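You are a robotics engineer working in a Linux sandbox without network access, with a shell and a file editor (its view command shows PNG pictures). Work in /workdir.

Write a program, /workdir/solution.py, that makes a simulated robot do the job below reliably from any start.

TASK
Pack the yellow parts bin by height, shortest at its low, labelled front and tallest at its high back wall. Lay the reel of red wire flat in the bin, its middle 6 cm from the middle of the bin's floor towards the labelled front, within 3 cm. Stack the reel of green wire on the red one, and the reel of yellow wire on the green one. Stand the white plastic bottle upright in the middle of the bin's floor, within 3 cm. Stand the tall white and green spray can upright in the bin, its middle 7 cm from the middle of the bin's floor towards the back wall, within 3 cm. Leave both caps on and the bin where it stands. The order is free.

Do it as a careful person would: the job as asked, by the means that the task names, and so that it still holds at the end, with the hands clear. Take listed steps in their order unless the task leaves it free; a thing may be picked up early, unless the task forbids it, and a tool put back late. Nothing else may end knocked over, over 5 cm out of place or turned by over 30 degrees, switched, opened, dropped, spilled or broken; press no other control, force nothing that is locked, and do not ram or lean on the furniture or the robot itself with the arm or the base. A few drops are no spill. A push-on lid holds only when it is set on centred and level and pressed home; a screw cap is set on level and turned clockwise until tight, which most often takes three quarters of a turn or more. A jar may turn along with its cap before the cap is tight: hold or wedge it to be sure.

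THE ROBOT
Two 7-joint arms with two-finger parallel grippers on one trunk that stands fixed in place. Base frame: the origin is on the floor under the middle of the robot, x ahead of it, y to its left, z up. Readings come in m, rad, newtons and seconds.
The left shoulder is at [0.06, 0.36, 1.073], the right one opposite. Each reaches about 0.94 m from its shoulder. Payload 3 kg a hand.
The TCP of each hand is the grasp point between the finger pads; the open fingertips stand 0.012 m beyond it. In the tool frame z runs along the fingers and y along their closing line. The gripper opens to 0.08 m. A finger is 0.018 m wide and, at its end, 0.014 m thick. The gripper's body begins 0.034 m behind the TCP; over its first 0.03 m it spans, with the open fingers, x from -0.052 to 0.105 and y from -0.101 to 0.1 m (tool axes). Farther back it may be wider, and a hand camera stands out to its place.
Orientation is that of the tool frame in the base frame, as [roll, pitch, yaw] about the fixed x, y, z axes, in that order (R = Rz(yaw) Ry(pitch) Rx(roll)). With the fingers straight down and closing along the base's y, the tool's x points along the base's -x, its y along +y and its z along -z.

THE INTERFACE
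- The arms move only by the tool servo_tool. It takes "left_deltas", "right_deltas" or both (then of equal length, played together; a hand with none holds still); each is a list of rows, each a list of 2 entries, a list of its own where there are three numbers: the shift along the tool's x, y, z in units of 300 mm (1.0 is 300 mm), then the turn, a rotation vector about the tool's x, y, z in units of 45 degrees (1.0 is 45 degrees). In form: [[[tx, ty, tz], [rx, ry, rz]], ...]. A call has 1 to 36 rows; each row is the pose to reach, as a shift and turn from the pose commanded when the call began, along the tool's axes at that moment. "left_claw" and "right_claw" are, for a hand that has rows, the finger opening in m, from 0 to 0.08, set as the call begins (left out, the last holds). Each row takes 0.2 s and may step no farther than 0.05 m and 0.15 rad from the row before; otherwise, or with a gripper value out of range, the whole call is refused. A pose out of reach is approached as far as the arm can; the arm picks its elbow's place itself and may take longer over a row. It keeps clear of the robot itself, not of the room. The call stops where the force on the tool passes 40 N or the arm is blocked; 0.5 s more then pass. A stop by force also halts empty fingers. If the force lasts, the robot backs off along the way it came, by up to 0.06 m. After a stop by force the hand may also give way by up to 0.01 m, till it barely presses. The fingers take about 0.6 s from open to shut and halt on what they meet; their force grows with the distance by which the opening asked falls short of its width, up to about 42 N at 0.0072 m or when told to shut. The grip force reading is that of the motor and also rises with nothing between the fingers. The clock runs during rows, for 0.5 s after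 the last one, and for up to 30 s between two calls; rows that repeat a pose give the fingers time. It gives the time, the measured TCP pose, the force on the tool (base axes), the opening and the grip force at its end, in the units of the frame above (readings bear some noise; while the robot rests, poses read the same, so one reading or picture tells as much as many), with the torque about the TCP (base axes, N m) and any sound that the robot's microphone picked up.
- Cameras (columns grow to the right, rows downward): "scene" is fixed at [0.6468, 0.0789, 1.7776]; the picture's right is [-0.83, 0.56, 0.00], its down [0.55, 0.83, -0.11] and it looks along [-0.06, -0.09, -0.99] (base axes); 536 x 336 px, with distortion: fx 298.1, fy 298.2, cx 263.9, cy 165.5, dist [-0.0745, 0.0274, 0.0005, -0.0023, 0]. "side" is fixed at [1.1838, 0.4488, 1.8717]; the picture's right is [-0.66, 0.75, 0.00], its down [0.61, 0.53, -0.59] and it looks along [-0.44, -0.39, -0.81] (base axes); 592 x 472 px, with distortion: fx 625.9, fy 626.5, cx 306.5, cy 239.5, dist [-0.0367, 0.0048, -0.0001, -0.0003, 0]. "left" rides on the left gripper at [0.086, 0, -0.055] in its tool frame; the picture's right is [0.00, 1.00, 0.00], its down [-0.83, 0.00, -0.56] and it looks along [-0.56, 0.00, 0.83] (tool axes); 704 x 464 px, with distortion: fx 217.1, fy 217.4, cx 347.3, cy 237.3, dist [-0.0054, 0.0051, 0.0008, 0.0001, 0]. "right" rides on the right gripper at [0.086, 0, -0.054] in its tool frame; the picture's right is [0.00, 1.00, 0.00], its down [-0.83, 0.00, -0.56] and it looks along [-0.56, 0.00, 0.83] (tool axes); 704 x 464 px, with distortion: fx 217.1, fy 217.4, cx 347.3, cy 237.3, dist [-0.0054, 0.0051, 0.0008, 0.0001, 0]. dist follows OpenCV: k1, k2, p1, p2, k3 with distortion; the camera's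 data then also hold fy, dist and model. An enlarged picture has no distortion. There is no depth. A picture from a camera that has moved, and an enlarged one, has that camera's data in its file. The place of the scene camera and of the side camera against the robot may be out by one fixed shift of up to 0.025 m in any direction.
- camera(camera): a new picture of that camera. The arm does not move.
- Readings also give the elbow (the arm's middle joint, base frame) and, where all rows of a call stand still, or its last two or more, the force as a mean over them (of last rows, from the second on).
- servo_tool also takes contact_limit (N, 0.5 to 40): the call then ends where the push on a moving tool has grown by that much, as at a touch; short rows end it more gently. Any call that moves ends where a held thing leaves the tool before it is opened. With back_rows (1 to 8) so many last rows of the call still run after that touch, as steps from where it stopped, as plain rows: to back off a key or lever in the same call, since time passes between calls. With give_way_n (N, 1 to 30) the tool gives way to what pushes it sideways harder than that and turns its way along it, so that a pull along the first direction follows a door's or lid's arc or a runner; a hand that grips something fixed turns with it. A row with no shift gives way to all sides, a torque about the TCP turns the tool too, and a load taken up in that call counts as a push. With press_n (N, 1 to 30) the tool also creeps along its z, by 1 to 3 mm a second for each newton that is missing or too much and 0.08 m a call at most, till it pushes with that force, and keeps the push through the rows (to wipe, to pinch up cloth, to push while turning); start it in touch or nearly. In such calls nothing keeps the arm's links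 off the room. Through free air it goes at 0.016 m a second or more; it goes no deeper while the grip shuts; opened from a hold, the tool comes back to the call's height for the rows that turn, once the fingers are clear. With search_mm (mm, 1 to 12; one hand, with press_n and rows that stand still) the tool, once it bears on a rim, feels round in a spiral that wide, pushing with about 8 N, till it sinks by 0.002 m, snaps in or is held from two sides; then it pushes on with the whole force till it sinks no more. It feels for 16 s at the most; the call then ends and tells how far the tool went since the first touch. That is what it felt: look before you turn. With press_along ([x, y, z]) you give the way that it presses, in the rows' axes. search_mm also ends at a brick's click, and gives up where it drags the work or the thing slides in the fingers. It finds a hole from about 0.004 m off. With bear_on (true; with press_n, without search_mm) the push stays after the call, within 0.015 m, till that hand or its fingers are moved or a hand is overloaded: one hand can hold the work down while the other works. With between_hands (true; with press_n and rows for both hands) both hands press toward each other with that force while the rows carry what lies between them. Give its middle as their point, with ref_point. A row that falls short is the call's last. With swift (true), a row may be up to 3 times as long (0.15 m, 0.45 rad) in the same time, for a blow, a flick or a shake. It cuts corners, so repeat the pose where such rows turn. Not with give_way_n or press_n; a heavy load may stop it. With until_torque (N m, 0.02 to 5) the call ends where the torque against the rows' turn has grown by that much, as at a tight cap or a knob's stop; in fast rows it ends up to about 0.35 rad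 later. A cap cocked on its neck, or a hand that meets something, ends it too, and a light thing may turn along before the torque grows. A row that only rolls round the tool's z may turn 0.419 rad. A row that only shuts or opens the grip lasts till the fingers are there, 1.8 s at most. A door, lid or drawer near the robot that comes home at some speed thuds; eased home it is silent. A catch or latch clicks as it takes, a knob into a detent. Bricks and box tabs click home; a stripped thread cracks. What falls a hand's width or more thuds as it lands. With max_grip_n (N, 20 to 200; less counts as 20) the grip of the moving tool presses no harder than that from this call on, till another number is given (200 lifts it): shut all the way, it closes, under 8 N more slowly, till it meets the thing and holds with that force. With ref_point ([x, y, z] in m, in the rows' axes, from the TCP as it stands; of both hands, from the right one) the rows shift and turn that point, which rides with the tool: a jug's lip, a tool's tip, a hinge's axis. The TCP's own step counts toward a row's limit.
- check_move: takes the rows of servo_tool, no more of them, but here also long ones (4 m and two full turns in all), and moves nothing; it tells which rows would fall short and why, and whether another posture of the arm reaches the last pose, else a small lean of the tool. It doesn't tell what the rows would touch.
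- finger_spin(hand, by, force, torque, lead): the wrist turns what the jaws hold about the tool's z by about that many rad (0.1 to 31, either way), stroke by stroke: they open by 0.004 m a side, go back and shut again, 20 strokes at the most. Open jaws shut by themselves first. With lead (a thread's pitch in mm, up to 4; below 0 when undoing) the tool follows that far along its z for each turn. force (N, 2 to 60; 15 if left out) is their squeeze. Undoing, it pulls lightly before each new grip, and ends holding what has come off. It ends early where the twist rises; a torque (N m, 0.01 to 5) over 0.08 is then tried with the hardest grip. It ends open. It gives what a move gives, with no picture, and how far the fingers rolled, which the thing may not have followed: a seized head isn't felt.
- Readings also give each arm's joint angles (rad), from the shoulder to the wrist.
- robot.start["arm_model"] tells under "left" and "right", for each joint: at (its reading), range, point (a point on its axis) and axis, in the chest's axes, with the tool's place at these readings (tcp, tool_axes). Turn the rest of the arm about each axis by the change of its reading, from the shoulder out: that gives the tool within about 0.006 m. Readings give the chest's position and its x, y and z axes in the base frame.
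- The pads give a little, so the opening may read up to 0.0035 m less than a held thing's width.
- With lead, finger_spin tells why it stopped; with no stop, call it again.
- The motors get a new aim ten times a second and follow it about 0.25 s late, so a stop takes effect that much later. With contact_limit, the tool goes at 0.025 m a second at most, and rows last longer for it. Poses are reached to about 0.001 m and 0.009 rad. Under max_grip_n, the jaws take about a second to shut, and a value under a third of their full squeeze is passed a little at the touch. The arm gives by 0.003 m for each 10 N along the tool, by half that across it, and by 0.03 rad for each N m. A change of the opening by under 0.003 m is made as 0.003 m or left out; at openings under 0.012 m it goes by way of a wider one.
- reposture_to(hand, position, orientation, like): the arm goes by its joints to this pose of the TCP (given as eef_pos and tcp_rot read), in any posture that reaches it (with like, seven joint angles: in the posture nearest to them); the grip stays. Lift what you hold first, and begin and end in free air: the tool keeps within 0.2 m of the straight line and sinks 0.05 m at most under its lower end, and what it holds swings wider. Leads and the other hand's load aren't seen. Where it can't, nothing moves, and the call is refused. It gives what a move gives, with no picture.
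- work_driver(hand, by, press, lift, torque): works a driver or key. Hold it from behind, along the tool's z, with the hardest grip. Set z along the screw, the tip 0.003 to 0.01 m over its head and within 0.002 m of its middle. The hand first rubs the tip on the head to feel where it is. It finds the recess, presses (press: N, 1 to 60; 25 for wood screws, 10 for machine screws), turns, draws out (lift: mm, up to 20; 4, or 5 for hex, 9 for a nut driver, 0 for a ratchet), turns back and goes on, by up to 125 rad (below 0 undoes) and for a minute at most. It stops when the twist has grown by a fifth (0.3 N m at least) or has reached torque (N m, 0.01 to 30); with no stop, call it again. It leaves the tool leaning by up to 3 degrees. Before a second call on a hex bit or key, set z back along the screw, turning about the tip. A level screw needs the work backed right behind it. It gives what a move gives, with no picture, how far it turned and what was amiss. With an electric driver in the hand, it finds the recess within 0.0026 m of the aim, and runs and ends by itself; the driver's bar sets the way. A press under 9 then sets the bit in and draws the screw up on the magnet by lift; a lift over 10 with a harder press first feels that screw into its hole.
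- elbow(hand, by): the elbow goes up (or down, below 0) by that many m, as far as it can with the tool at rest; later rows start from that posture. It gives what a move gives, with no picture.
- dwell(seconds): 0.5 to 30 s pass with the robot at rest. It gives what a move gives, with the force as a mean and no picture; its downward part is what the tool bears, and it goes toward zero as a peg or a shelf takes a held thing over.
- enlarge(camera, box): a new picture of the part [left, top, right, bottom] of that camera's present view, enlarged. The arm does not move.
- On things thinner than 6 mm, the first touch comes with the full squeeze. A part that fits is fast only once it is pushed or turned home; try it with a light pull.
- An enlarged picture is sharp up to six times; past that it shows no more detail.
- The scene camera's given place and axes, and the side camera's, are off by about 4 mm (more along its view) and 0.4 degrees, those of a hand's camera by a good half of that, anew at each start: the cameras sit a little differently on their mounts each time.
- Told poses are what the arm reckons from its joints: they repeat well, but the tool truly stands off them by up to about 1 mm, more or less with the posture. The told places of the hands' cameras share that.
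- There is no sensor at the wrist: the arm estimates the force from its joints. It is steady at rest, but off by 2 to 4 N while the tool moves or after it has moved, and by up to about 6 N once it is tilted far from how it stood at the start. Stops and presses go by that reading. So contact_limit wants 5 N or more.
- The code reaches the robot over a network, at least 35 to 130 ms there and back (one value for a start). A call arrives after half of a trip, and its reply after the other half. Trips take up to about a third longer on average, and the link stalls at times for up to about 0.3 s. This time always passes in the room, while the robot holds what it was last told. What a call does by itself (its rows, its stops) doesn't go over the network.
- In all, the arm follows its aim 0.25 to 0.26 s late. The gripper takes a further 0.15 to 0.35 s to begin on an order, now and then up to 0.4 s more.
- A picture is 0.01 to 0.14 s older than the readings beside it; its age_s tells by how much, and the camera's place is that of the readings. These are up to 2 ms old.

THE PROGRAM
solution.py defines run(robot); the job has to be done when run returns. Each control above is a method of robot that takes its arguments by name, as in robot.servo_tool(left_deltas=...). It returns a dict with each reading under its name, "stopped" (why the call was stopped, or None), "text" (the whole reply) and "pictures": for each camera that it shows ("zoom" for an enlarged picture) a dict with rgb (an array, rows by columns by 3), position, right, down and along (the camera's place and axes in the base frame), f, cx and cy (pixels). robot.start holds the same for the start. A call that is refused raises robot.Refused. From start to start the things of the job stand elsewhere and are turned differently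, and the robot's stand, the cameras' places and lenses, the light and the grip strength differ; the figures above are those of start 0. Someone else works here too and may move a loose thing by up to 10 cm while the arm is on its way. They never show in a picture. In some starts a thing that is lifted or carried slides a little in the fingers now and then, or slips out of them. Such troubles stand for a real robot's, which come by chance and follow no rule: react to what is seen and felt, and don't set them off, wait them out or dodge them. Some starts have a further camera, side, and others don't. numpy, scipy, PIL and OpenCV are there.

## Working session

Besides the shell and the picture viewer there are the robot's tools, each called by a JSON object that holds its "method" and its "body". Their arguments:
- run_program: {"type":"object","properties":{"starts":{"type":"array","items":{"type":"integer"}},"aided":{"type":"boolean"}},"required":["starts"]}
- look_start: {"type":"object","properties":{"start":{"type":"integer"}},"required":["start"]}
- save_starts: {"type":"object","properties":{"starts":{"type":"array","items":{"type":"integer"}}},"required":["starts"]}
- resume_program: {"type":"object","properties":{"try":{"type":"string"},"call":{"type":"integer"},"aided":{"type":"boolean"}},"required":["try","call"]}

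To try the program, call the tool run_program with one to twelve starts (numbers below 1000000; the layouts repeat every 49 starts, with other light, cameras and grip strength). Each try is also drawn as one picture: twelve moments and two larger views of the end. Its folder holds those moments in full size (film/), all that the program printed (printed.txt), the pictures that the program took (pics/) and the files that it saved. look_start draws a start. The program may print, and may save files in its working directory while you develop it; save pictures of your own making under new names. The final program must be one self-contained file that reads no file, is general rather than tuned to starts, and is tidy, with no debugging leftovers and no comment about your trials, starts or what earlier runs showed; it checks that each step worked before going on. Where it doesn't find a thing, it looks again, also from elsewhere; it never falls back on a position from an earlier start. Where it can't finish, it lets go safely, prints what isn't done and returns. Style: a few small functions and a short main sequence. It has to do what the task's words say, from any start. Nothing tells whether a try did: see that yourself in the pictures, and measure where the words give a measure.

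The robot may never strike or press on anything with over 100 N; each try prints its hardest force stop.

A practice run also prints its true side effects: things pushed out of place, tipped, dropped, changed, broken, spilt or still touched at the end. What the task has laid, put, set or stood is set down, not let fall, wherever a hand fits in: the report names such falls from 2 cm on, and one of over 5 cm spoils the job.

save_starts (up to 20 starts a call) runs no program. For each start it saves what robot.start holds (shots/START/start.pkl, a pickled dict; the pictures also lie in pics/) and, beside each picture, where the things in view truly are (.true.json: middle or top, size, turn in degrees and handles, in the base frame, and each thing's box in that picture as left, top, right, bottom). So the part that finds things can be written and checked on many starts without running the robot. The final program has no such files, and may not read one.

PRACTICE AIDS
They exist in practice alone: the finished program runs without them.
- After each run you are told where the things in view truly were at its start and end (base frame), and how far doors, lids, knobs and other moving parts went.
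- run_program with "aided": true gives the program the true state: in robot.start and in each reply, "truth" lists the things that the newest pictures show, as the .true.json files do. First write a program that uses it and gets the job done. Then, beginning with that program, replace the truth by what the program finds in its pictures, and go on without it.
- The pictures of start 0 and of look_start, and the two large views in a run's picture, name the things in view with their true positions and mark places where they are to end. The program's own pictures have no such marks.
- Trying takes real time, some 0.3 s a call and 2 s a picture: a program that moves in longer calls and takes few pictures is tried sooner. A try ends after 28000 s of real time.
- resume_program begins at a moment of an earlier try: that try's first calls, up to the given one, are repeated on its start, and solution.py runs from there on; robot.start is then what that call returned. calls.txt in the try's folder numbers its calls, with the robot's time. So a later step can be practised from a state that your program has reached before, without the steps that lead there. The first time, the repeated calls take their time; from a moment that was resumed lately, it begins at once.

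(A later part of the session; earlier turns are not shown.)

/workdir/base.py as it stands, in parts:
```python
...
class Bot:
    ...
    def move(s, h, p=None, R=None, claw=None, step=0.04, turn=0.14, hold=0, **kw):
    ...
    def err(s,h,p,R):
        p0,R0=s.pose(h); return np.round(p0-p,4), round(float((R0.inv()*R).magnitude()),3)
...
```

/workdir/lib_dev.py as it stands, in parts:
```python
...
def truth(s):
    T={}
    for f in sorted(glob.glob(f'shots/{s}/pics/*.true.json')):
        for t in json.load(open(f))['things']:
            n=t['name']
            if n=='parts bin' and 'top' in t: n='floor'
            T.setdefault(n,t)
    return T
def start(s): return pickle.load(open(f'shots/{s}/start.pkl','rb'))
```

View /workdir/dev/m1.png

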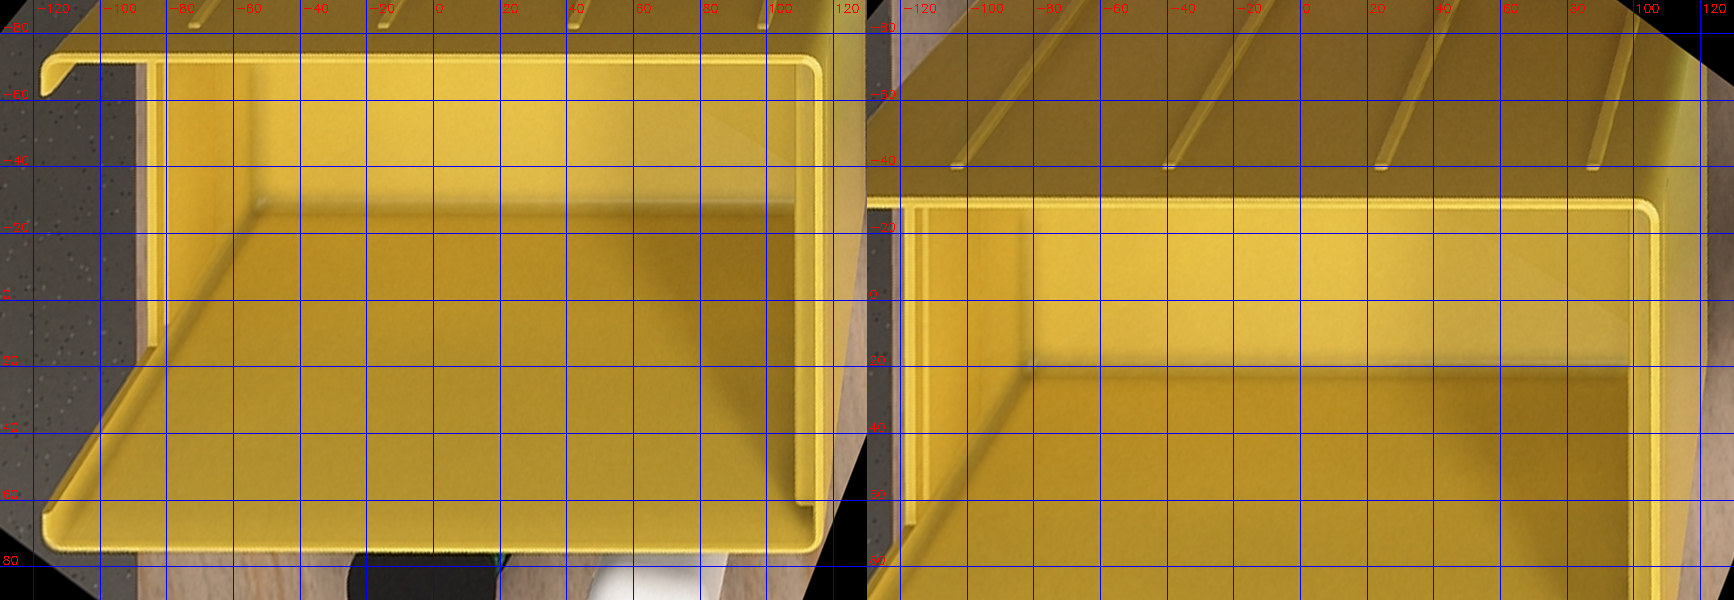

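```bash
cd /workdir; cat > handgeo.py <<'E'
import numpy as np
from scipy.spatial import ConvexHull
from scipy.spatial.transform import Rotation as Rot
def hull_pts(V,s=0.004):
    V=np.array(V,float); H=ConvexHull(V); out=[]
    for t in H.simplices:
        a,b,c=V[t]; n=int(max(np.linalg.norm(a-b),np.linalg.norm(a-c),np.linalg.norm(b-c))/s)+2
        i,j=np.meshgrid(np.linspace(0,1,n),np.linspace(0,1,n)); m=i+j<=1+1e-9
        out.append(a+i[m,None]*(b-a)+j[m,None]*(c-a))
    P=np.concatenate(out)
    _,k=np.unique(np.round(P/(s*0.7)),axis=0,return_index=True)
    return np.concatenate([P[k],V])
def rect(x0,x1,y0,y1,z): return [(x,y,z) for x in (x0,x1) for y in (y0,y1)]
def ring(r,z): return [(r*np.cos(a),r*np.sin(a),z) for a in np.linspace(0,2*np.pi,20,endpoint=False)]
parts=dict(
 body=rect(-.017,.017,-.097,.097,-.034)+rect(-.02,.02,-.103,.103,-.046)+rect(-.025,.025,-.095,.09,-.11)+ring(.0316,-.092)+ring(.0316,-.107),
 link7=ring(.044,-.109)+ring(.044,-.17)+rect(-.033,.033,.0,.088,-.113)+rect(-.033,.033,0,.088,-.14),
 box=rect(-.052,-.028,-.017,.017,-.045)+rect(-.052,-.028,-.017,.017,-.083),
 cam=[(x,y,z) for x,z in [(.097,-.050),(.112,-.071),(.091,-.086),(.076,-.065)] for y in (-.02,.02)],
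 stalk=[(x,y,z) for x,z in [(.028,-.089),(.033,-.101),(.08,-.067),(.085,-.079)] for y in (-.008,.008)],
 fing=rect(-.009,.009,-.048,.048,.012)+rect(-.011,.011,-.06,.06,-.034))
PTS={k:hull_pts(v) for k,v in parts.items()}
ALL=np.concatenate(list(PTS.values())); NAME=np.concatenate([[k]*len(v) for k,v in PTS.items()])
# bin frame: u to back, v, z from the table
BOX=np.array([[-.1175,.1175,.070,.075,0,.125],[-.1175,.1175,-.075,-.070,0,.125],[.108,.1175,-.075,.075,0,.125],
 [-.1175,-.111,-.075,.075,0,.065],[-.1175,-.114,.062,.075,0,.125],[-.1175,-.114,-.075,-.062,0,.125]])
def clear(P):
    lo=BOX[:,0::2];hi=BOX[:,1::2]
    q=np.maximum(lo[None]-P[:,None],P[:,None]-hi[None])
    return np.linalg.norm(np.maximum(q,0),axis=2)+np.minimum(q.max(2),0)
def R_of(yaw,pitch,roll=0):
    return Rot.from_euler('z',yaw)*Rot.from_euler('x',roll)*Rot.from_euler('y',np.pi+pitch)
E
cat > opt1.py <<'E'
from handgeo import *
from scipy.optimize import differential_evolution
import sys
# camera rises for pitch>0?
print(R_of(0,0.3).apply([0.1,0,0]))
def lowest(yaw,pitch,roll,u,v,m):
    P=R_of(yaw,pitch,roll).apply(ALL)+[u,v,0]
    need=0;who=None
    for k,b in enumerate(BOX):
        dx=np.maximum(np.maximum(b[0]-P[:,0],P[:,0]-b[1]),0);dy=np.maximum(np.maximum(b[2]-P[:,1],P[:,1]-b[3]),0)
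        d2=dx*dx+dy*dy; s=d2<m*m
        if s.any():
            h=b[5]+np.sqrt(m*m-d2[s])-P[s,2]
            if h.max()>need: need=h.max();who=(k,NAME[s][h.argmax()])
    return need,who
for m in (0.003,0.006):
  for off in (0.0,0.01,0.018):
    for rmax in (0.0001,0.2):
      def f(x): return lowest(x[0],x[1],x[2],-0.06+x[3]*np.cos(x[4]),x[3]*np.sin(x[4]),m)[0]
      r=differential_evolution(f,[(0,np.pi),(-0.3,1.2),(-rmax,rmax),(0,off+1e-6),(-np.pi,np.pi)],maxiter=40,popsize=14,seed=0,polish=False)
      x=r.x;u,v=-0.06+x[3]*np.cos(x[4]),x[3]*np.sin(x[4])
      print(m,off,'yaw,pitch,roll',np.degrees(x[:3]).round(),'uv',round(u,3),round(v,3),'tcp z',round(r.fun,4),lowest(*x[:3],u,v,m)[1],flush=True)
E
time python3 opt1.py
```

```text
[-0.09553365  0.          0.02955202]
0.003 0.0 yaw,pitch,roll [117.   3.  -0.] uv -0.06 -0.0 tcp z 0.0728 (3, np.str_('fing'))
0.003 0.0 yaw,pitch,roll [68. 16. 11.] uv -0.06 0.0 tcp z 0.0672 (3, np.str_('fing'))
0.003 0.01 yaw,pitch,roll [86. 16. -0.] uv -0.053 -0.007 tcp z 0.0497 (1, np.str_('cam'))
0.003 0.01 yaw,pitch,roll [74. 20.  9.] uv -0.057 -0.01 tcp z 0.0477 (1, np.str_('cam'))
0.003 0.018 yaw,pitch,roll [87. 22.  0.] uv -0.051 -0.015 tcp z 0.0428 (3, np.str_('body'))
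0.003 0.018 yaw,pitch,roll [81. 24.  3.] uv -0.053 -0.016 tcp z 0.0415 (1, np.str_('cam'))
0.006 0.0 yaw,pitch,roll [68. 10.  0.] uv -0.06 0.0 tcp z 0.0808 (3, np.str_('fing'))
0.006 0.0 yaw,pitch,roll [66. 12. 11.] uv -0.06 -0.0 tcp z 0.0712 (3, np.str_('fing'))
0.006 0.01 yaw,pitch,roll [88. 12. -0.] uv -0.051 -0.005 tcp z 0.0563 (1, np.str_('cam'))
0.006 0.01 yaw,pitch,roll [72. 16.  8.] uv -0.054 -0.008 tcp z 0.0532 (1, np.str_('cam'))
0.006 0.018 yaw,pitch,roll [90. 20.  0.] uv -0.048 -0.013 tcp z 0.0477 (3, np.str_('fing'))
0.006 0.018 yaw,pitch,roll [77. 21.  4.] uv -0.051 -0.016 tcp z 0.0465 (1, np.str_('cam'))
real	0m15.557s
user	0m15.633s
sys	0m0.065s
```

```bash
cd /workdir; cat > kin.py <<'E'
import numpy as np
from scipy.spatial.transform import Rotation as Rot
class Kin:
    def __init__(s,start,h):
        m=start['arm_model'][h]; C=np.array(start['chest axes']).T; c=np.array(start['chest position'])
        s.at=np.array(m['at']); s.lim=np.array(m['range']); s.pt=np.array(m['point'])@C.T+c
        ax=np.array(m['axis'])@C.T; s.ax=ax/np.linalg.norm(ax,axis=1)[:,None]
        s.tcp=C@np.array(m['tcp'])+c; s.R0=Rot.from_matrix(C@np.array(m['tool_axes']).T).as_matrix()
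        s.K=np.array([[[0,-a[2],a[1]],[a[2],0,-a[0]],[-a[1],a[0],0]] for a in s.ax]); s.K2=s.K@s.K
    def fk(s,Q):
        n=len(Q); R=np.tile(np.eye(3),(n,1,1)); t=np.zeros((n,3)); A=[];P=[]
        for i in range(7):
            A.append(R@s.ax[i]); P.append(R@s.pt[i]+t)
            d=(Q[:,i]-s.at[i])[:,None,None]
            R=R@(np.eye(3)+np.sin(d)*s.K[i]+(1-np.cos(d))*s.K2[i]); t=P[-1]-R@s.pt[i]
        return R@s.tcp+t,R@s.R0,np.stack(A,1),np.stack(P,1)
    def ik(s,p,Rm,Q,it=60,margin=0.05):
        Q=Q.copy(); lo=s.lim[:,0]+margin; hi=s.lim[:,1]-margin; lo[3]=0.55
        for _ in range(it):
            x,R,A,P=s.fk(Q)
            e=np.concatenate([p-x,0.3*Rot.from_matrix(Rm@R.transpose(0,2,1)).as_rotvec()],1)
            J=np.concatenate([np.cross(A,x[:,None]-P),0.3*A],2)
            for _ in range(2):
                d=(J@np.linalg.solve(J.transpose(0,2,1)@J+4e-4*np.eye(6),e[...,None]))[...,0]
                J=J*~(((Q<=lo)&(d<0))|((Q>=hi)&(d>0)))[...,None]
            d*=np.minimum(1,0.4/np.abs(d).max(1,keepdims=True).clip(1e-9))
            Q=np.clip(Q+d,lo,hi)
        return Q,np.linalg.norm(e,axis=1),P
E
cat > r1.py <<'E'
from kin import *; from lib_dev import *; from handgeo import R_of
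np.set_printoptions(precision=2,suppress=True,linewidth=200)
for s in range(39):
    d=start(s);T=truth(s); b=T['parts bin']; a=np.radians(b['yaw']+90); u=np.array([np.cos(a),np.sin(a),0]); v=np.array([-u[1],u[0],0])
    c=np.array(b['centre'][:2]+[0.76]); o=f"{s:2d} {c[:2]} {b['yaw']:5.0f}"
    for h in ('right','left'):
        k=Kin(d,h)
        for side in (1,-1):
            p=c-0.052*u+side*0.015*v+[0,0,0.04]; R=R_of(a-side*np.pi/2,np.radians(22)).as_matrix()
            Q=np.tile(k.at,(3,1)); Q[:,6]=[-2.8,-0.8,1.3]
            Q,e,P=k.ik(p,R,Q); i=e.argmin()
            o+=f" | {h[0]}{side:+d} "+(f"ok q4 {Q[i,3]:.2f} q7 {Q[i,6]:5.2f} q3 {Q[i,2]:5.2f}" if e[i]<1e-3 else f"-- {e[i]:.3f}".ljust(28))
    print(o)
E
python3 r1.py
```

```text
 0 [0.71 0.1 ]   -90 | r+1 ok q4 1.42 q7  1.97 q3  0.26 | r-1 ok q4 0.74 q7 -0.69 q3  0.32 | l+1 ok q4 1.63 q7 -0.75 q3  0.16 | l-1 ok q4 1.86 q7  1.53 q3  0.24
 1 [0.76 0.05]   -90 | r+1 ok q4 1.31 q7  1.86 q3  0.21 | r-1 ok q4 0.55 q7 -0.89 q3 -0.05 | l+1 ok q4 1.26 q7 -0.95 q3 -0.18 | l-1 ok q4 1.54 q7  1.50 q3 -0.07
 2 [ 0.76 -0.06]   -92 | r+1 ok q4 1.60 q7  1.69 q3  0.22 | r-1 ok q4 1.26 q7 -0.73 q3  0.30 | l+1 ok q4 0.57 q7 -0.92 q3 -0.12 | l-1 ok q4 1.29 q7  1.78 q3  0.12
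 3 [0.7 0.1]   -34 | r+1 ok q4 1.14 q7  1.06 q3  0.27 | r-1 ok q4 1.42 q7 -1.51 q3  0.01 | l+1 ok q4 1.29 q7 -0.04 q3  0.14 | l-1 ok q4 1.89 q7 -3.20 q3  0.14
 4 [0.7  0.01]   -85 | r+1 ok q4 1.67 q7  1.56 q3  0.07 | r-1 ok q4 1.37 q7 -0.70 q3  0.33 | l+1 ok q4 1.39 q7 -0.66 q3  0.11 | l-1 ok q4 1.76 q7  1.80 q3  0.24
 5 [0.66 0.1 ]   -90 | r+1 ok q4 1.64 q7  1.98 q3  0.28 | r-1 ok q4 1.15 q7 -0.57 q3  0.31 | l+1 ok q4 1.83 q7 -0.66 q3  0.22 | l-1 ok q4 2.04 q7  1.45 q3  0.23
 6 [0.74 0.01]   -91 | r+1 ok q4 1.53 q7  1.84 q3  0.27 | r-1 ok q4 1.09 q7 -0.75 q3  0.17 | l+1 ok q4 1.23 q7 -0.76 q3  0.22 | l-1 ok q4 1.56 q7  1.57 q3 -0.01
 7 [0.71 0.1 ]   -90 | r+1 ok q4 1.42 q7  1.96 q3  0.25 | r-1 ok q4 0.74 q7 -0.71 q3  0.25 | l+1 ok q4 1.64 q7 -0.78 q3  0.10 | l-1 ok q4 1.86 q7  1.53 q3  0.23
 8 [0.76 0.1 ]   -90 | r+1 ok q4 1.12 q7  1.95 q3  0.21 | r-1 -- 0.025                     | l+1 ok q4 1.40 q7 -0.86 q3  0.08 | l-1 ok q4 1.64 q7  1.55 q3  0.17
 9 [0.66 0.06]  -171 | r+1 ok q4 1.44 q7 -2.23 q3  0.05 | r-1 -- 0.012                     | l+1 ok q4 2.00 q7 -2.15 q3 -0.22 | l-1 ok q4 1.56 q7  0.50 q3  0.22
10 [0.74 0.04]   -55 | r+1 ok q4 1.27 q7  1.26 q3  0.23 | r-1 ok q4 1.31 q7 -1.24 q3  0.11 | l+1 ok q4 0.86 q7 -0.29 q3  0.29 | l-1 ok q4 1.57 q7  2.03 q3 -0.37
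11 [0.71 0.1 ]   -90 | r+1 ok q4 1.40 q7  1.82 q3  0.02 | r-1 ok q4 0.75 q7 -0.73 q3  0.18 | l+1 ok q4 1.63 q7 -0.70 q3  0.29 | l-1 ok q4 1.86 q7  1.53 q3  0.24
12 [0.71 0.05]   -90 | r+1 ok q4 1.55 q7  1.73 q3  0.06 | r-1 ok q4 1.13 q7 -0.75 q3  0.06 | l+1 ok q4 1.51 q7 -0.75 q3  0.13 | l-1 ok q4 1.76 q7  1.48 q3  0.01
13 [0.72 0.02]   174 | r+1 ok q4 1.21 q7 -2.10 q3  0.04 | r-1 -- 0.033                     | l+1 ok q4 1.69 q7 -2.57 q3 -0.05 | l-1 ok q4 0.94 q7  0.24 q3 -0.01
14 [0.71 0.05]   -90 | r+1 ok q4 1.55 q7  1.70 q3  0.01 | r-1 ok q4 1.13 q7 -0.78 q3 -0.03 | l+1 ok q4 1.52 q7 -0.83 q3 -0.07 | l-1 ok q4 1.76 q7  1.50 q3  0.04
15 [0.71 0.05]   -90 | r+1 ok q4 1.57 q7  1.86 q3  0.25 | r-1 ok q4 1.11 q7 -0.66 q3  0.32 | l+1 ok q4 1.52 q7 -0.81 q3 -0.04 | l-1 ok q4 1.78 q7  1.63 q3  0.23
16 [0.71 0.1 ]   -90 | r+1 ok q4 1.42 q7  1.95 q3  0.24 | r-1 ok q4 0.73 q7 -0.69 q3  0.33 | l+1 ok q4 1.63 q7 -0.74 q3  0.19 | l-1 ok q4 1.86 q7  1.54 q3  0.25
17 [0.64 0.  ]   -40 | r+1 ok q4 1.74 q7  0.97 q3  0.23 | r-1 ok q4 1.88 q7 -1.28 q3  0.06 | l+1 ok q4 1.29 q7 -0.05 q3  0.02 | l-1 ok q4 1.85 q7 -2.73 q3  0.32
18 [0.76 0.  ]   -90 | r+1 ok q4 1.45 q7  1.76 q3  0.21 | r-1 ok q4 1.03 q7 -0.88 q3 -0.05 | l+1 ok q4 1.02 q7 -0.83 q3  0.07 | l-1 ok q4 1.45 q7  1.72 q3  0.14
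19 [0.71 0.05]   -90 | r+1 ok q4 1.55 q7  1.71 q3  0.03 | r-1 ok q4 1.13 q7 -0.77 q3 -0.01 | l+1 ok q4 1.49 q7 -0.67 q3  0.32 | l-1 ok q4 1.76 q7  1.50 q3  0.03
20 [0.71 0.1 ]   -90 | r+1 ok q4 1.40 q7  1.80 q3  0.01 | r-1 ok q4 0.76 q7 -0.77 q3  0.02 | l+1 ok q4 1.65 q7 -0.89 q3 -0.15 | l-1 ok q4 1.84 q7  1.38 q3 -0.00
21 [0.71 0.05]   -90 | r+1 ok q4 1.56 q7  1.77 q3  0.12 | r-1 ok q4 1.12 q7 -0.71 q3  0.17 | l+1 ok q4 1.52 q7 -0.85 q3 -0.12 | l-1 ok q4 1.78 q7  1.63 q3  0.23
22 [0.76 0.05]   -90 | r+1 ok q4 1.31 q7  1.85 q3  0.20 | r-1 ok q4 0.55 q7 -0.90 q3 -0.11 | l+1 ok q4 1.25 q7 -0.92 q3 -0.11 | l-1 ok q4 1.56 q7  1.66 q3  0.20
23 [0.76 0.05]   -90 | r+1 ok q4 1.31 q7  1.86 q3  0.21 | r-1 ok q4 0.55 q7 -0.90 q3 -0.12 | l+1 ok q4 1.24 q7 -0.84 q3  0.08 | l-1 ok q4 1.56 q7  1.65 q3  0.18
24 [ 0.7  -0.01]   -74 | r+1 ok q4 1.72 q7  1.43 q3  0.23 | r-1 ok q4 1.57 q7 -0.90 q3  0.15 | l+1 ok q4 1.22 q7 -0.59 q3 -0.10 | l-1 ok q4 1.72 q7  2.00 q3  0.13
25 [0.76 0.05]   -90 | r+1 ok q4 1.31 q7  1.86 q3  0.21 | r-1 ok q4 0.55 q7 -0.90 q3 -0.09 | l+1 ok q4 1.25 q7 -0.93 q3 -0.13 | l-1 ok q4 1.56 q7  1.62 q3  0.14
26 [0.71 0.05]   -90 | r+1 ok q4 1.55 q7  1.72 q3  0.05 | r-1 ok q4 1.12 q7 -0.69 q3  0.21 | l+1 ok q4 1.52 q7 -0.87 q3 -0.16 | l-1 ok q4 1.76 q7  1.46 q3 -0.03
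27 [0.71 0.05]   -90 | r+1 ok q4 1.55 q7  1.72 q3  0.05 | r-1 ok q4 1.11 q7 -0.65 q3  0.34 | l+1 ok q4 1.52 q7 -0.82 q3 -0.04 | l-1 ok q4 1.78 q7  1.62 q3  0.22
28 [0.7  0.07]  -113 | r+1 ok q4 1.51 q7  2.03 q3 -0.29 | r-1 ok q4 0.67 q7 -0.39 q3  0.21 | l+1 ok q4 1.73 q7 -0.94 q3  0.31 | l-1 ok q4 1.77 q7  1.13 q3  0.04
29 [0.66 0.1 ]   -90 | r+1 ok q4 1.64 q7  1.94 q3  0.24 | r-1 ok q4 1.16 q7 -0.61 q3  0.19 | l+1 ok q4 1.83 q7 -0.66 q3  0.21 | l-1 ok q4 2.04 q7  1.46 q3  0.24
30 [0.66 0.05]   -90 | r+1 ok q4 1.70 q7 -3.60 q3  1.08 | r-1 ok q4 1.39 q7 -0.56 q3  0.32 | l+1 ok q4 1.73 q7 -0.74 q3 -0.01 | l-1 ok q4 1.95 q7  1.46 q3  0.09
31 [0.71 0.05]   -90 | r+1 ok q4 1.56 q7  1.77 q3  0.13 | r-1 ok q4 1.11 q7 -0.65 q3  0.33 | l+1 ok q4 1.52 q7 -0.92 q3 -0.25 | l-1 ok q4 1.78 q7  1.62 q3  0.22
32 [0.71 0.  ]   -90 | r+1 ok q4 1.68 q7  1.73 q3  0.22 | r-1 ok q4 1.34 q7 -0.72 q3  0.15 | l+1 ok q4 1.36 q7 -0.85 q3 -0.16 | l-1 ok q4 1.66 q7  1.55 q3 -0.06
33 [0.7  0.11]  -124 | r+1 ok q4 1.39 q7 -3.33 q3  0.30 | r-1 -- 0.030                     | l+1 ok q4 1.87 q7 -1.20 q3  0.05 | l-1 ok q4 1.77 q7  0.93 q3  0.03
34 [0.71 0.05]   -90 | r+1 ok q4 1.55 q7  1.72 q3  0.05 | r-1 ok q4 1.13 q7 -0.75 q3  0.05 | l+1 ok q4 1.51 q7 -0.75 q3  0.11 | l-1 ok q4 1.76 q7  1.47 q3 -0.02
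35 [0.66 0.05]   -90 | r+1 ok q4 1.70 q7 -3.60 q3  1.08 | r-1 ok q4 1.39 q7 -0.58 q3  0.28 | l+1 ok q4 1.71 q7 -0.62 q3  0.26 | l-1 ok q4 1.94 q7  1.41 q3 -0.01
36 [0.64 0.06]  -111 | r+1 ok q4 1.78 q7  2.03 q3 -0.07 | r-1 ok q4 1.25 q7 -0.26 q3  0.36 | l+1 ok q4 1.93 q7 -1.00 q3 -0.10 | l-1 ok q4 1.97 q7  1.14 q3  0.06
37 [0.74 0.09]  -118 | r+1 ok q4 1.27 q7 -3.59 q3  0.33 | r-1 -- 0.040                     | l+1 ok q4 1.62 q7 -1.18 q3  0.10 | l-1 ok q4 1.58 q7  1.15 q3  0.19
38 [0.76 0.05]   -90 | r+1 ok q4 1.31 q7  1.87 q3  0.23 | r-1 ok q4 0.55 q7 -0.86 q3  0.07 | l+1 ok q4 1.26 q7 -0.95 q3 -0.17 | l-1 ok q4 1.56 q7  1.66 q3  0.21
```

```bash
cd /workdir; cat base.py > solution.py; cat >> solution.py <<'E'
def R_of(yaw,pitch,roll=0):
    return Rot.from_euler('z',yaw)*Rot.from_euler('x',roll)*Rot.from_euler('y',np.pi+pitch)
def run(robot):
    b=Bot(robot)
    def binpose():
        t=[t for t in robot.camera(camera='scene')['truth'] if t['name']=='parts bin' and 'centre' in t]
        return t[0] if t else None
    print(type(robot.start['truth']), list(robot.start))
    b.move('left',[0.45,0.42,1.1])
    B=binpose()
    h='right'
    b.move(h,[0.6,0.0,1.05],R_of(-np.pi/2,np.radians(20)))
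    for pitch,v0,u0,roll in [(0,0.0,-.05,0),(10,0.01,-.05,0),(15,0.012,-.05,0),(20,0.012,-.05,0),(20,0.018,-.05,0),(25,0.018,-.05,0),(22,0.018,-.05,6),(22,0.018,-.05,-6),(28,0.022,-.05,0),(20,0.005,-.05,0),(24,0.012,-.05,0)]:
        a=np.radians(B['yaw']+90); u=np.array([np.cos(a),np.sin(a),0]); v=np.array([-u[1],u[0],0])
        c=np.array(B['centre'][:2]+[0.76]); R=R_of(a-np.pi/2,np.radians(pitch),np.radians(roll))
        p=c+u0*u+v0*v
        b.move(h,p+[0,0,0.15],R,claw=0.056)
        b.move(h,p+[0,0,0.09],R,hold=2); f0=np.array(b.last[h+'_force']);t0=np.array(b.last[h+'_torque'])
        r=b.move(h,p+[0,0,0.025],R,step=0.004,contact_limit=6)
        print(pitch,v0,u0,roll,'z',round(r[h+'_eef_pos'][2]-0.76,4),b.err(h,p,R),'F',np.round(r[h+'_force']-f0,1),'T',np.round(r[h+'_torque']-t0,2))
        if pitch==22: robot.enlarge(camera='side',box=[150,130,450,370])
        b.move(h,p+[0,0,0.15],R)
        B=binpose() or B; print('   bin',B['centre'],B['yaw'])
    print(r['text'])
E
```

```text
(no output)
```

{"method": "run_program", "body": {"starts": [29], "aided": true}}

```text
start 29: the program ran to its end; ended at 87 s after 60 calls; force stops 0; side effects: none; picture: runs/004_start29/film.png
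truly, at the start (base frame, m): red wire reel middle [0.614, -0.185, 0.772], turned -93.0 degrees; parts bin top [0.66, 0.1, 0.764], turned -90.0 degrees; green wire reel middle [0.608, -0.071, 0.772], turned 111.0 degrees; yellow wire reel middle [0.632, 0.402, 0.772], turned 135.0 degrees; alcohol bottle middle [0.73, -0.1, 0.818], turned -90.0 degrees; activator can middle [0.729, -0.267, 0.837], turned -121.0 degrees; can cap middle [0.729, -0.267, 0.92], turned -121.0 degrees; lid middle [0.73, -0.1, 0.87], turned -90.0 degrees; parts bin middle [0.66, 0.1, 0.822], turned -90.0 degrees; radio aerial middle [0.823, 0.223, 0.859], turned to 0.6 degrees (shut -45.0, open 3.0); fresh paper towel middle [0.85, -0.27, 0.76], its own corners [[0.802, -0.205, 0.76], [0.789, -0.324, 0.76], [0.898, -0.336, 0.76], [0.911, -0.216, 0.76]], 100% lying open; motor lead middle [0.847, 0.285, 0.863], turned to -0.0 degrees (shut 0.0, open 60.0); printed bumper middle [0.861, -0.116, 0.778], turned -10.0 degrees; battery socket middle [0.871, 0.257, 0.869], turned to 0.0 degrees (shut -25.0, open 0.0); rear wheel middle [0.832, 0.268, 0.796], turned to 0.0 degrees (shut 0.0, open 360.0); video loom middle [0.887, 0.299, 0.898], turned to -0.0 degrees (shut -25.0, open 25.0)
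truly, at the end (base frame, m): red wire reel middle [0.614, -0.185, 0.772], turned -93.0 degrees; parts bin top [0.66, 0.098, 0.764], turned -89.0 degrees; green wire reel middle [0.608, -0.071, 0.772], turned 111.0 degrees; yellow wire reel middle [0.632, 0.402, 0.772], turned 135.0 degrees; alcohol bottle middle [0.73, -0.1, 0.818], turned -90.0 degrees; activator can middle [0.729, -0.267, 0.837], turned -121.0 degrees; parts bin middle [0.66, 0.098, 0.822], turned -89.0 degrees; lid middle [0.73, -0.1, 0.87], turned -90.0 degrees; radio aerial middle [0.823, 0.223, 0.859], turned to 0.6 degrees (shut -45.0, open 3.0); rear wheel middle [0.832, 0.268, 0.796], turned to 0.0 degrees (shut 0.0, open 360.0); motor lead middle [0.847, 0.285, 0.863], turned to -0.0 degrees (shut 0.0, open 60.0); battery socket middle [0.871, 0.257, 0.869], turned to 0.0 degrees (shut -25.0, open 0.0); tweezers middle [0.87, 0.153, 0.764], turned -90.0 degrees; tweezers arm middle [0.879, 0.146, 0.764], turned to -0.0 degrees (shut 0.0, open 8.0); driver trigger middle [0.896, 0.085, 0.784], slid to -0.0 (shut 0.0, open 0.006); cordless screwdriver middle [0.892, 0.091, 0.784], turned 70.0 degrees
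truly, parts that move: radio aerial turns from -45 (shut) to 3 (open) degrees: 0.6 at the start, 0.6 to 0.6 on the way, 0.6 at the end; motor lead turns from 0 (shut) to 60 (open) degrees: -0 at the start, -0 to -0 on the way, -0 at the end; battery socket turns from -25 (shut) to 0 (open) degrees: 0 at the start, 0 to 0 on the way, 0 at the end; rear wheel turns from 0 (shut) to 360 (open) degrees: 0 at the start, 0 to 0 on the way, 0 at the end; video loom turns from -25 (shut) to 25 (open) degrees: -0 at the start, -0 to -0 on the way, -0 at the end; driver trigger slides from 0 (shut) to 6 (open) mm: -0 at the start, -0 to -0 on the way, -0 at the end; tweezers arm turns from 0 (shut) to 8 (open) degrees: -0 at the start, -0 to -0 on the way, -0 at the end
822] -90.0
STOP stopped in row 13 (right hand): the force on the tool changed by as much as was asked; the commanded pose now lies on the row's line, as far along as the tool got
22 0.018 -0.05 6 z 0.0493 (array([ 0.0001, -0.0005,  0.0493]), 0.005) F [-0.9  0.3  1. ] T [-0.07 -0.28  0.08]
   bin [0.66, 0.099, 0.822] -90.0
STOP stopped in row 15 (right hand): the force on the tool changed by as much as was asked; the commanded pose now lies on the row's line, as far along as the tool got
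22 0.018 -0.05 -6 z 0.0421 (array([-0.0001,  0.0003,  0.0421]), 0.006) F [0.5 0.2 1.5] T [ 0.23  0.08 -0.09]
   bin [0.66, 0.099, 0.822] -90.0
STOP stopped in row 14 (right hand): the force on the tool changed by as much as was asked; the commanded pose now lies on the row's line, as far along as the tool got
28 0.022 -0.05 0 z 0.045 (array([ 0.0001, -0.0001,  0.045 ]), 0.006) F [-0.5  0.5  1.5] T [-0.05  0.   -0.09]
   bin [0.66, 0.099, 0.822] -90.0
STOP stopped in row 15 (right hand): the force on the tool changed by as much as was asked; the commanded pose now lies on the row's line, as far along as the tool got
20 0.005 -0.05 0 z 0.0449 (array([0.0006, 0.0004, 0.0449]), 0.005) F [ 0.8 -0.7  1.1] T [ 0.32  0.07 -0.05]
   bin [0.66, 0.098, 0.822] -89.0
STOP stopped in row 14 (right hand): the force on the tool changed by as much as was asked; the commanded pose now lies on the row's line, as far along as the tool got
24 0.012 -0.05 0 z 0.0429 (array([-0.0006,  0.0003,  0.0429]), 0.007) F [0.8 0.7 1.7] T [-0.07  0.09  0.08]
   bin [0.66, 0.098, 0.822] -89.0
t: 85.0
left_eef_pos: [0.4501, 0.4198, 1.0999]
left_tcp_rot: [-3.142, -0.002, 3.14]
left_force: [0.2, -1.4, -1.3]
left_torque: [0.04, 0.11, -0.05]
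left_finger_gap: 0.0801
left_grip_force: 0.1
left_joint angles: [0.042, -0.499, -0.173, 2.487, -0.091, 1.152, -0.075]
left_elbow: [-0.0189, 0.378, 1.389]
right_eef_pos: [0.6092, 0.1094, 0.8029]
right_tcp_rot: [-3.135, -0.421, 1.583]
right_force: [0.0, 1.2, 0.1]
right_torque: [-0.11, 0.04, 0.11]
right_finger_gap: 0.0559
right_grip_force: 0.0
right_joint angles: [0.712, 0.817, -0.038, 1.621, 0.728, 0.553, 1.648]
right_elbow: [0.2789, -0.175, 1.2291]
right joints allow a turn about the tool's z of: [0.524, -6.283]
chest position: [-0.0001, 0.0001, 1.0731]
chest axes: [[1.0, 0.0, 0.0], [0.0, 1.0, 0.0], [0.0, 0.0, 1.0]]
stopped in row 14 (right hand): the force on the tool changed by as much as was asked; the commanded pose now lies on the row's line, as far along as the tool got
```

```bash
cd /workdir; grep -v STOP runs/004_start29/printed.txt | head -24; ls runs/004_start29/pics | grep zoom; cat > p1.py <<'E'
from handgeo import *
def lowest(yaw,pitch,roll,u,v,m=0.0005):
    P=R_of(yaw,pitch,roll).apply(ALL)+[u,v,0]
    out={}
    for k,b in enumerate(BOX):
        dx=np.maximum(np.maximum(b[0]-P[:,0],P[:,0]-b[1]),0);dy=np.maximum(np.maximum(b[2]-P[:,1],P[:,1]-b[3]),0)
        d2=dx*dx+dy*dy; s=d2<m*m
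        for n in set(NAME[s]):
            t=s&(NAME==n); out[(k,str(n))]=round(float((b[5]-P[t,2]).max()),4)
    return sorted(out.items(),key=lambda x:-x[1])[:3]
for pitch,v0,u0,roll in [(0,0.0,-.05,0),(10,0.01,-.05,0),(15,0.012,-.05,0),(20,0.012,-.05,0),(20,0.018,-.05,0),(25,0.018,-.05,0),(22,0.018,-.05,6),(22,0.018,-.05,-6),(28,0.022,-.05,0),(20,0.005,-.05,0),(24,0.012,-.05,0)]:
    print(pitch,v0,roll,lowest(-np.pi/2,np.radians(pitch),np.radians(roll),u0,v0))
E
python3 p1.py
```

```text
<class 'list'> ['stopped', 'text', 't', 'left_eef_pos', 'left_tcp_rot', 'left_force', 'left_torque', 'left_finger_gap', 'left_grip_force', 'left_joint angles', 'left_elbow', 'right_eef_pos', 'right_tcp_rot', 'right_force', 'right_torque', 'right_finger_gap', 'right_grip_force', 'right_joint angles', 'right_elbow', 'chest position', 'chest axes', 'truth', 'pictures', 'arm_model']
0 0.0 -0.05 0 z 0.0534 (array([0.0006, 0.0009, 0.0534]), 0.011) F [ 2.  -1.3  0.8] T [0.23 0.11 0.04]
   bin [0.66, 0.099, 0.822] -90.0
10 0.01 -0.05 0 z 0.0502 (array([0.0004, 0.0003, 0.0502]), 0.009) F [-0.3  0.6  2.1] T [ 0.19 -0.04 -0.01]
   bin [0.66, 0.099, 0.822] -90.0
15 0.012 -0.05 0 z 0.0467 (array([0.0001, 0.0002, 0.0467]), 0.008) F [-1.3 -0.1  1.9] T [ 0.15 -0.15 -0.02]
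   bin [0.66, 0.099, 0.822] -90.0
20 0.012 -0.05 0 z 0.0431 (array([ 0.0008, -0.0002,  0.0431]), 0.006) F [-0.3  0.   0.7] T [ 0.22 -0.11 -0.02]
   bin [0.66, 0.099, 0.822] -90.0
20 0.018 -0.05 0 z 0.0417 (array([-0.0003,  0.0005,  0.0417]), 0.01) F [-1.2  1.7  1.2] T [-0.31 -0.24 -0.17]
   bin [0.66, 0.099, 0.822] -90.0
25 0.018 -0.05 0 z 0.0435 (array([-0.0002, -0.0002,  0.0435]), 0.004) F [-0.3 -0.1  0.1] T [0.08 0.1  0.1 ]
   bin [0.66, 0.099, 0.822] -90.0
22 0.018 -0.05 6 z 0.0493 (array([ 0.0001, -0.0005,  0.0493]), 0.005) F [-0.9  0.3  1. ] T [-0.07 -0.28  0.08]
   bin [0.66, 0.099, 0.822] -90.0
22 0.018 -0.05 -6 z 0.0421 (array([-0.0001,  0.0003,  0.0421]), 0.006) F [0.5 0.2 1.5] T [ 0.23  0.08 -0.09]
   bin [0.66, 0.099, 0.822] -90.0
28 0.022 -0.05 0 z 0.045 (array([ 0.0001, -0.0001,  0.045 ]), 0.006) F [-0.5  0.5  1.5] T [-0.05  0.   -0.09]
   bin [0.66, 0.099, 0.822] -90.0
20 0.005 -0.05 0 z 0.0449 (array([0.0006, 0.0004, 0.0449]), 0.005) F [ 0.8 -0.7  1.1] T [ 0.32  0.07 -0.05]
   bin [0.66, 0.098, 0.822] -89.0
24 0.012 -0.05 0 z 0.0429 (array([-0.0006,  0.0003,  0.0429]), 0.007) F [0.8 0.7 1.7] T [-0.07  0.09  0.08]
   bin [0.66, 0.098, 0.822] -89.0
t: 85.0
044_zoom.json
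044_zoom.png
051_zoom.json
051_zoom.png
0 0.0 0 [((0, 'stalk'), 0.0551), ((3, 'body'), 0.031)]
10 0.01 0 [((0, 'cam'), 0.0487), ((0, 'stalk'), 0.0443), ((3, 'body'), 0.0345)]
15 0.012 0 [((0, 'cam'), 0.0448), ((0, 'stalk'), 0.0396), ((3, 'body'), 0.0366)]
20 0.012 0 [((0, 'cam'), 0.0414), ((3, 'body'), 0.0389), ((1, 'link7'), 0.0267)]
20 0.018 0 [((0, 'cam'), 0.0402), ((3, 'body'), 0.0389), ((0, 'stalk'), 0.0347)]
25 0.018 0 [((3, 'body'), 0.0414), ((1, 'link7'), 0.0402), ((0, 'cam'), 0.0368)]
22 0.018 6 [((3, 'fing'), 0.0471), ((3, 'body'), 0.0468), ((0, 'cam'), 0.0412)]
22 0.018 -6 [((0, 'cam'), 0.0408), ((3, 'body'), 0.0332), ((1, 'link7'), 0.0245)]
28 0.022 0 [((1, 'link7'), 0.0449), ((3, 'body'), 0.043), ((0, 'cam'), 0.034)]
20 0.005 0 [((1, 'box'), 0.0707), ((0, 'cam'), 0.0437), ((3, 'body'), 0.0389)]
24 0.012 0 [((1, 'link7'), 0.0433), ((3, 'body'), 0.0409), ((0, 'cam'), 0.0388)]
```

View /workdir/runs/004_start29/film.png

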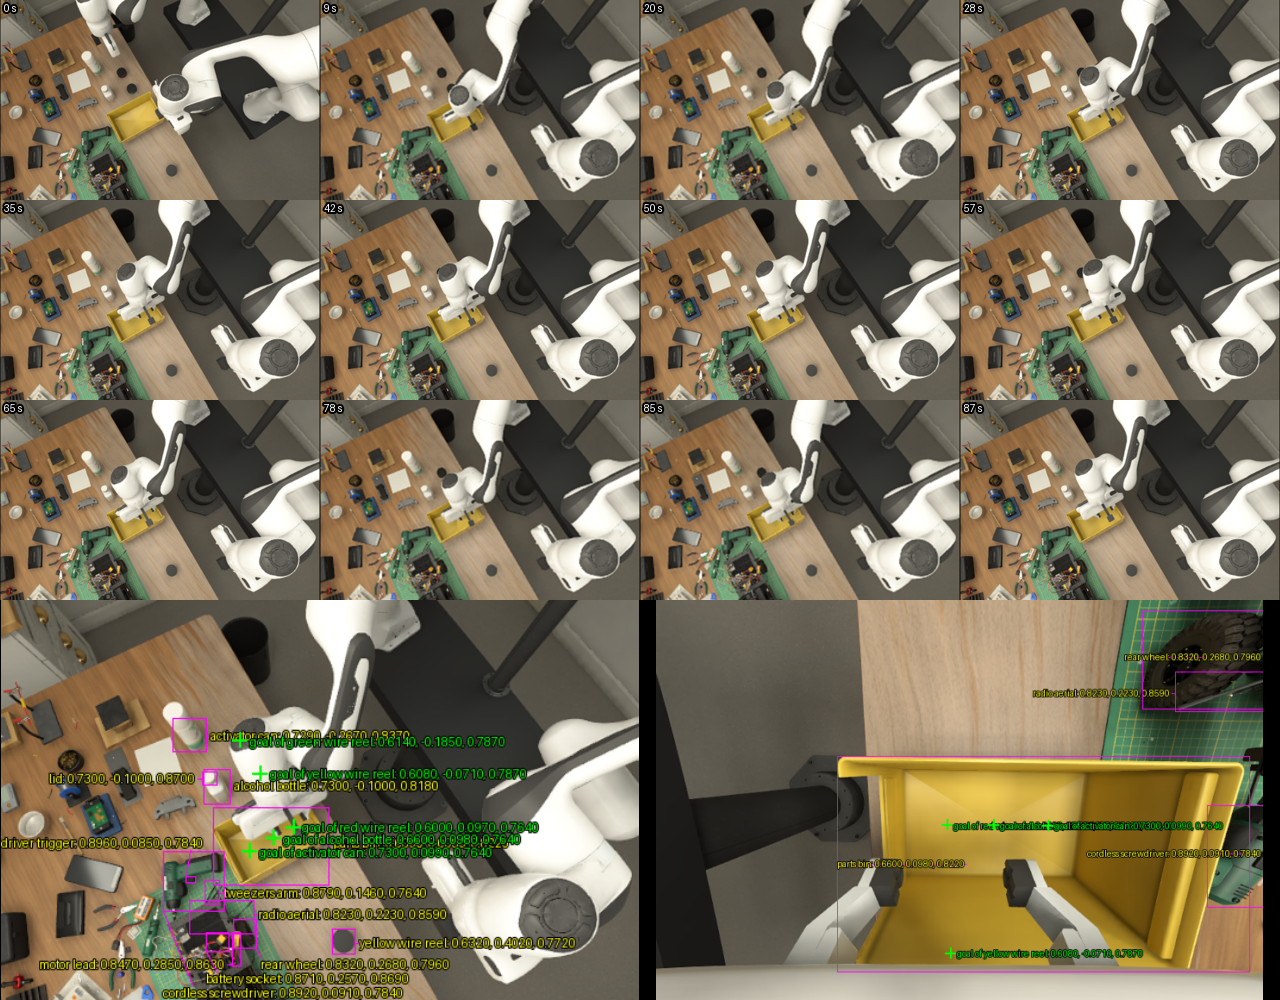

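```bash
cd /workdir; cat base.py > solution.py; cat >> solution.py <<'E'
def R_of(yaw,pitch,roll=0):
    return Rot.from_euler('z',yaw)*Rot.from_euler('x',roll)*Rot.from_euler('y',np.pi+pitch)
def run(robot):
    b=Bot(robot); h='right'
    def tr(name,cam='right'):
        t=[t for t in robot.camera(camera=cam)['truth'] if t['name'] in name and 'centre' in t]
        return [(x['name'],x['centre'],x['tilt'],x['yaw']) for x in t]
    def st(tag,names):
        r=b.last; print(tag,r[h+'_eef_pos'],'gap',r[h+'_finger_gap'],'gf',r[h+'_grip_force'],'F',r[h+'_force'],tr(names),r['stopped'])
    b.move('left',[0.45,0.42,1.1]); print(b.last['pictures'].keys())
    r=robot.check_move(right_deltas=[[[0,0,0.2],[0,0,0]],[[-1.5,0,0.2],[0,0,0]],[[0,0,0.2],[0,0,3.5]]]); print({k:v for k,v in r.items() if k!='truth'})
    P=np.radians(21)
    for names,xy,z,yaw,pitch,gripn,goal,gz in [(['red wire reel'],[0.614,-0.185],0.76+0.024+0.0128-0.008,0,P,200,[0.66-0.051,0.115],0.76+0.044),
            (['alcohol bottle','lid'],[0.73,-0.1],0.76+0.111,0,0,200,[0.668,0.1],0.76+0.113),
            (['activator can','can cap'],[0.729,-0.267],0.76+0.168,np.pi,np.radians(20),200,[0.732,0.1],0.76+0.17)]:
        R=R_of(yaw,pitch)
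        if yaw: b.move(h,[0.6,-0.15,1.1],R_of(yaw/2,0))
        b.move(h,xy+[1.05],R,claw=0.08)
        b.move(h,xy+[z+0.05],R); st('above',names)
        b.move(h,xy+[z],R,step=0.01)
        b.move(h,claw=0,hold=4,max_grip_n=gripn); st('shut',names)
        b.move(h,xy+[z+0.03],R,step=0.01,hold=2); st('lift',names)
        b.move(h,xy+[z+0.2],R,step=0.02,hold=2); st('high',names)
        R=R_of(-np.pi/2,pitch) if 'reel' in names[0] else R
        b.move(h,goal+[z+0.2],R,step=0.03,hold=2); st('over',names)
        b.move(h,goal+[gz+0.03],R,step=0.02)
        b.move(h,goal+[gz-0.002],R,step=0.003,contact_limit=6); st('down',names)
        b.move(h,claw=b.last[h+'_finger_gap']+0.01,hold=4); st('open',names)
        b.move(h,goal+[1.05],R,step=0.02); st('up',names)
E
```

```text
(no output)
```

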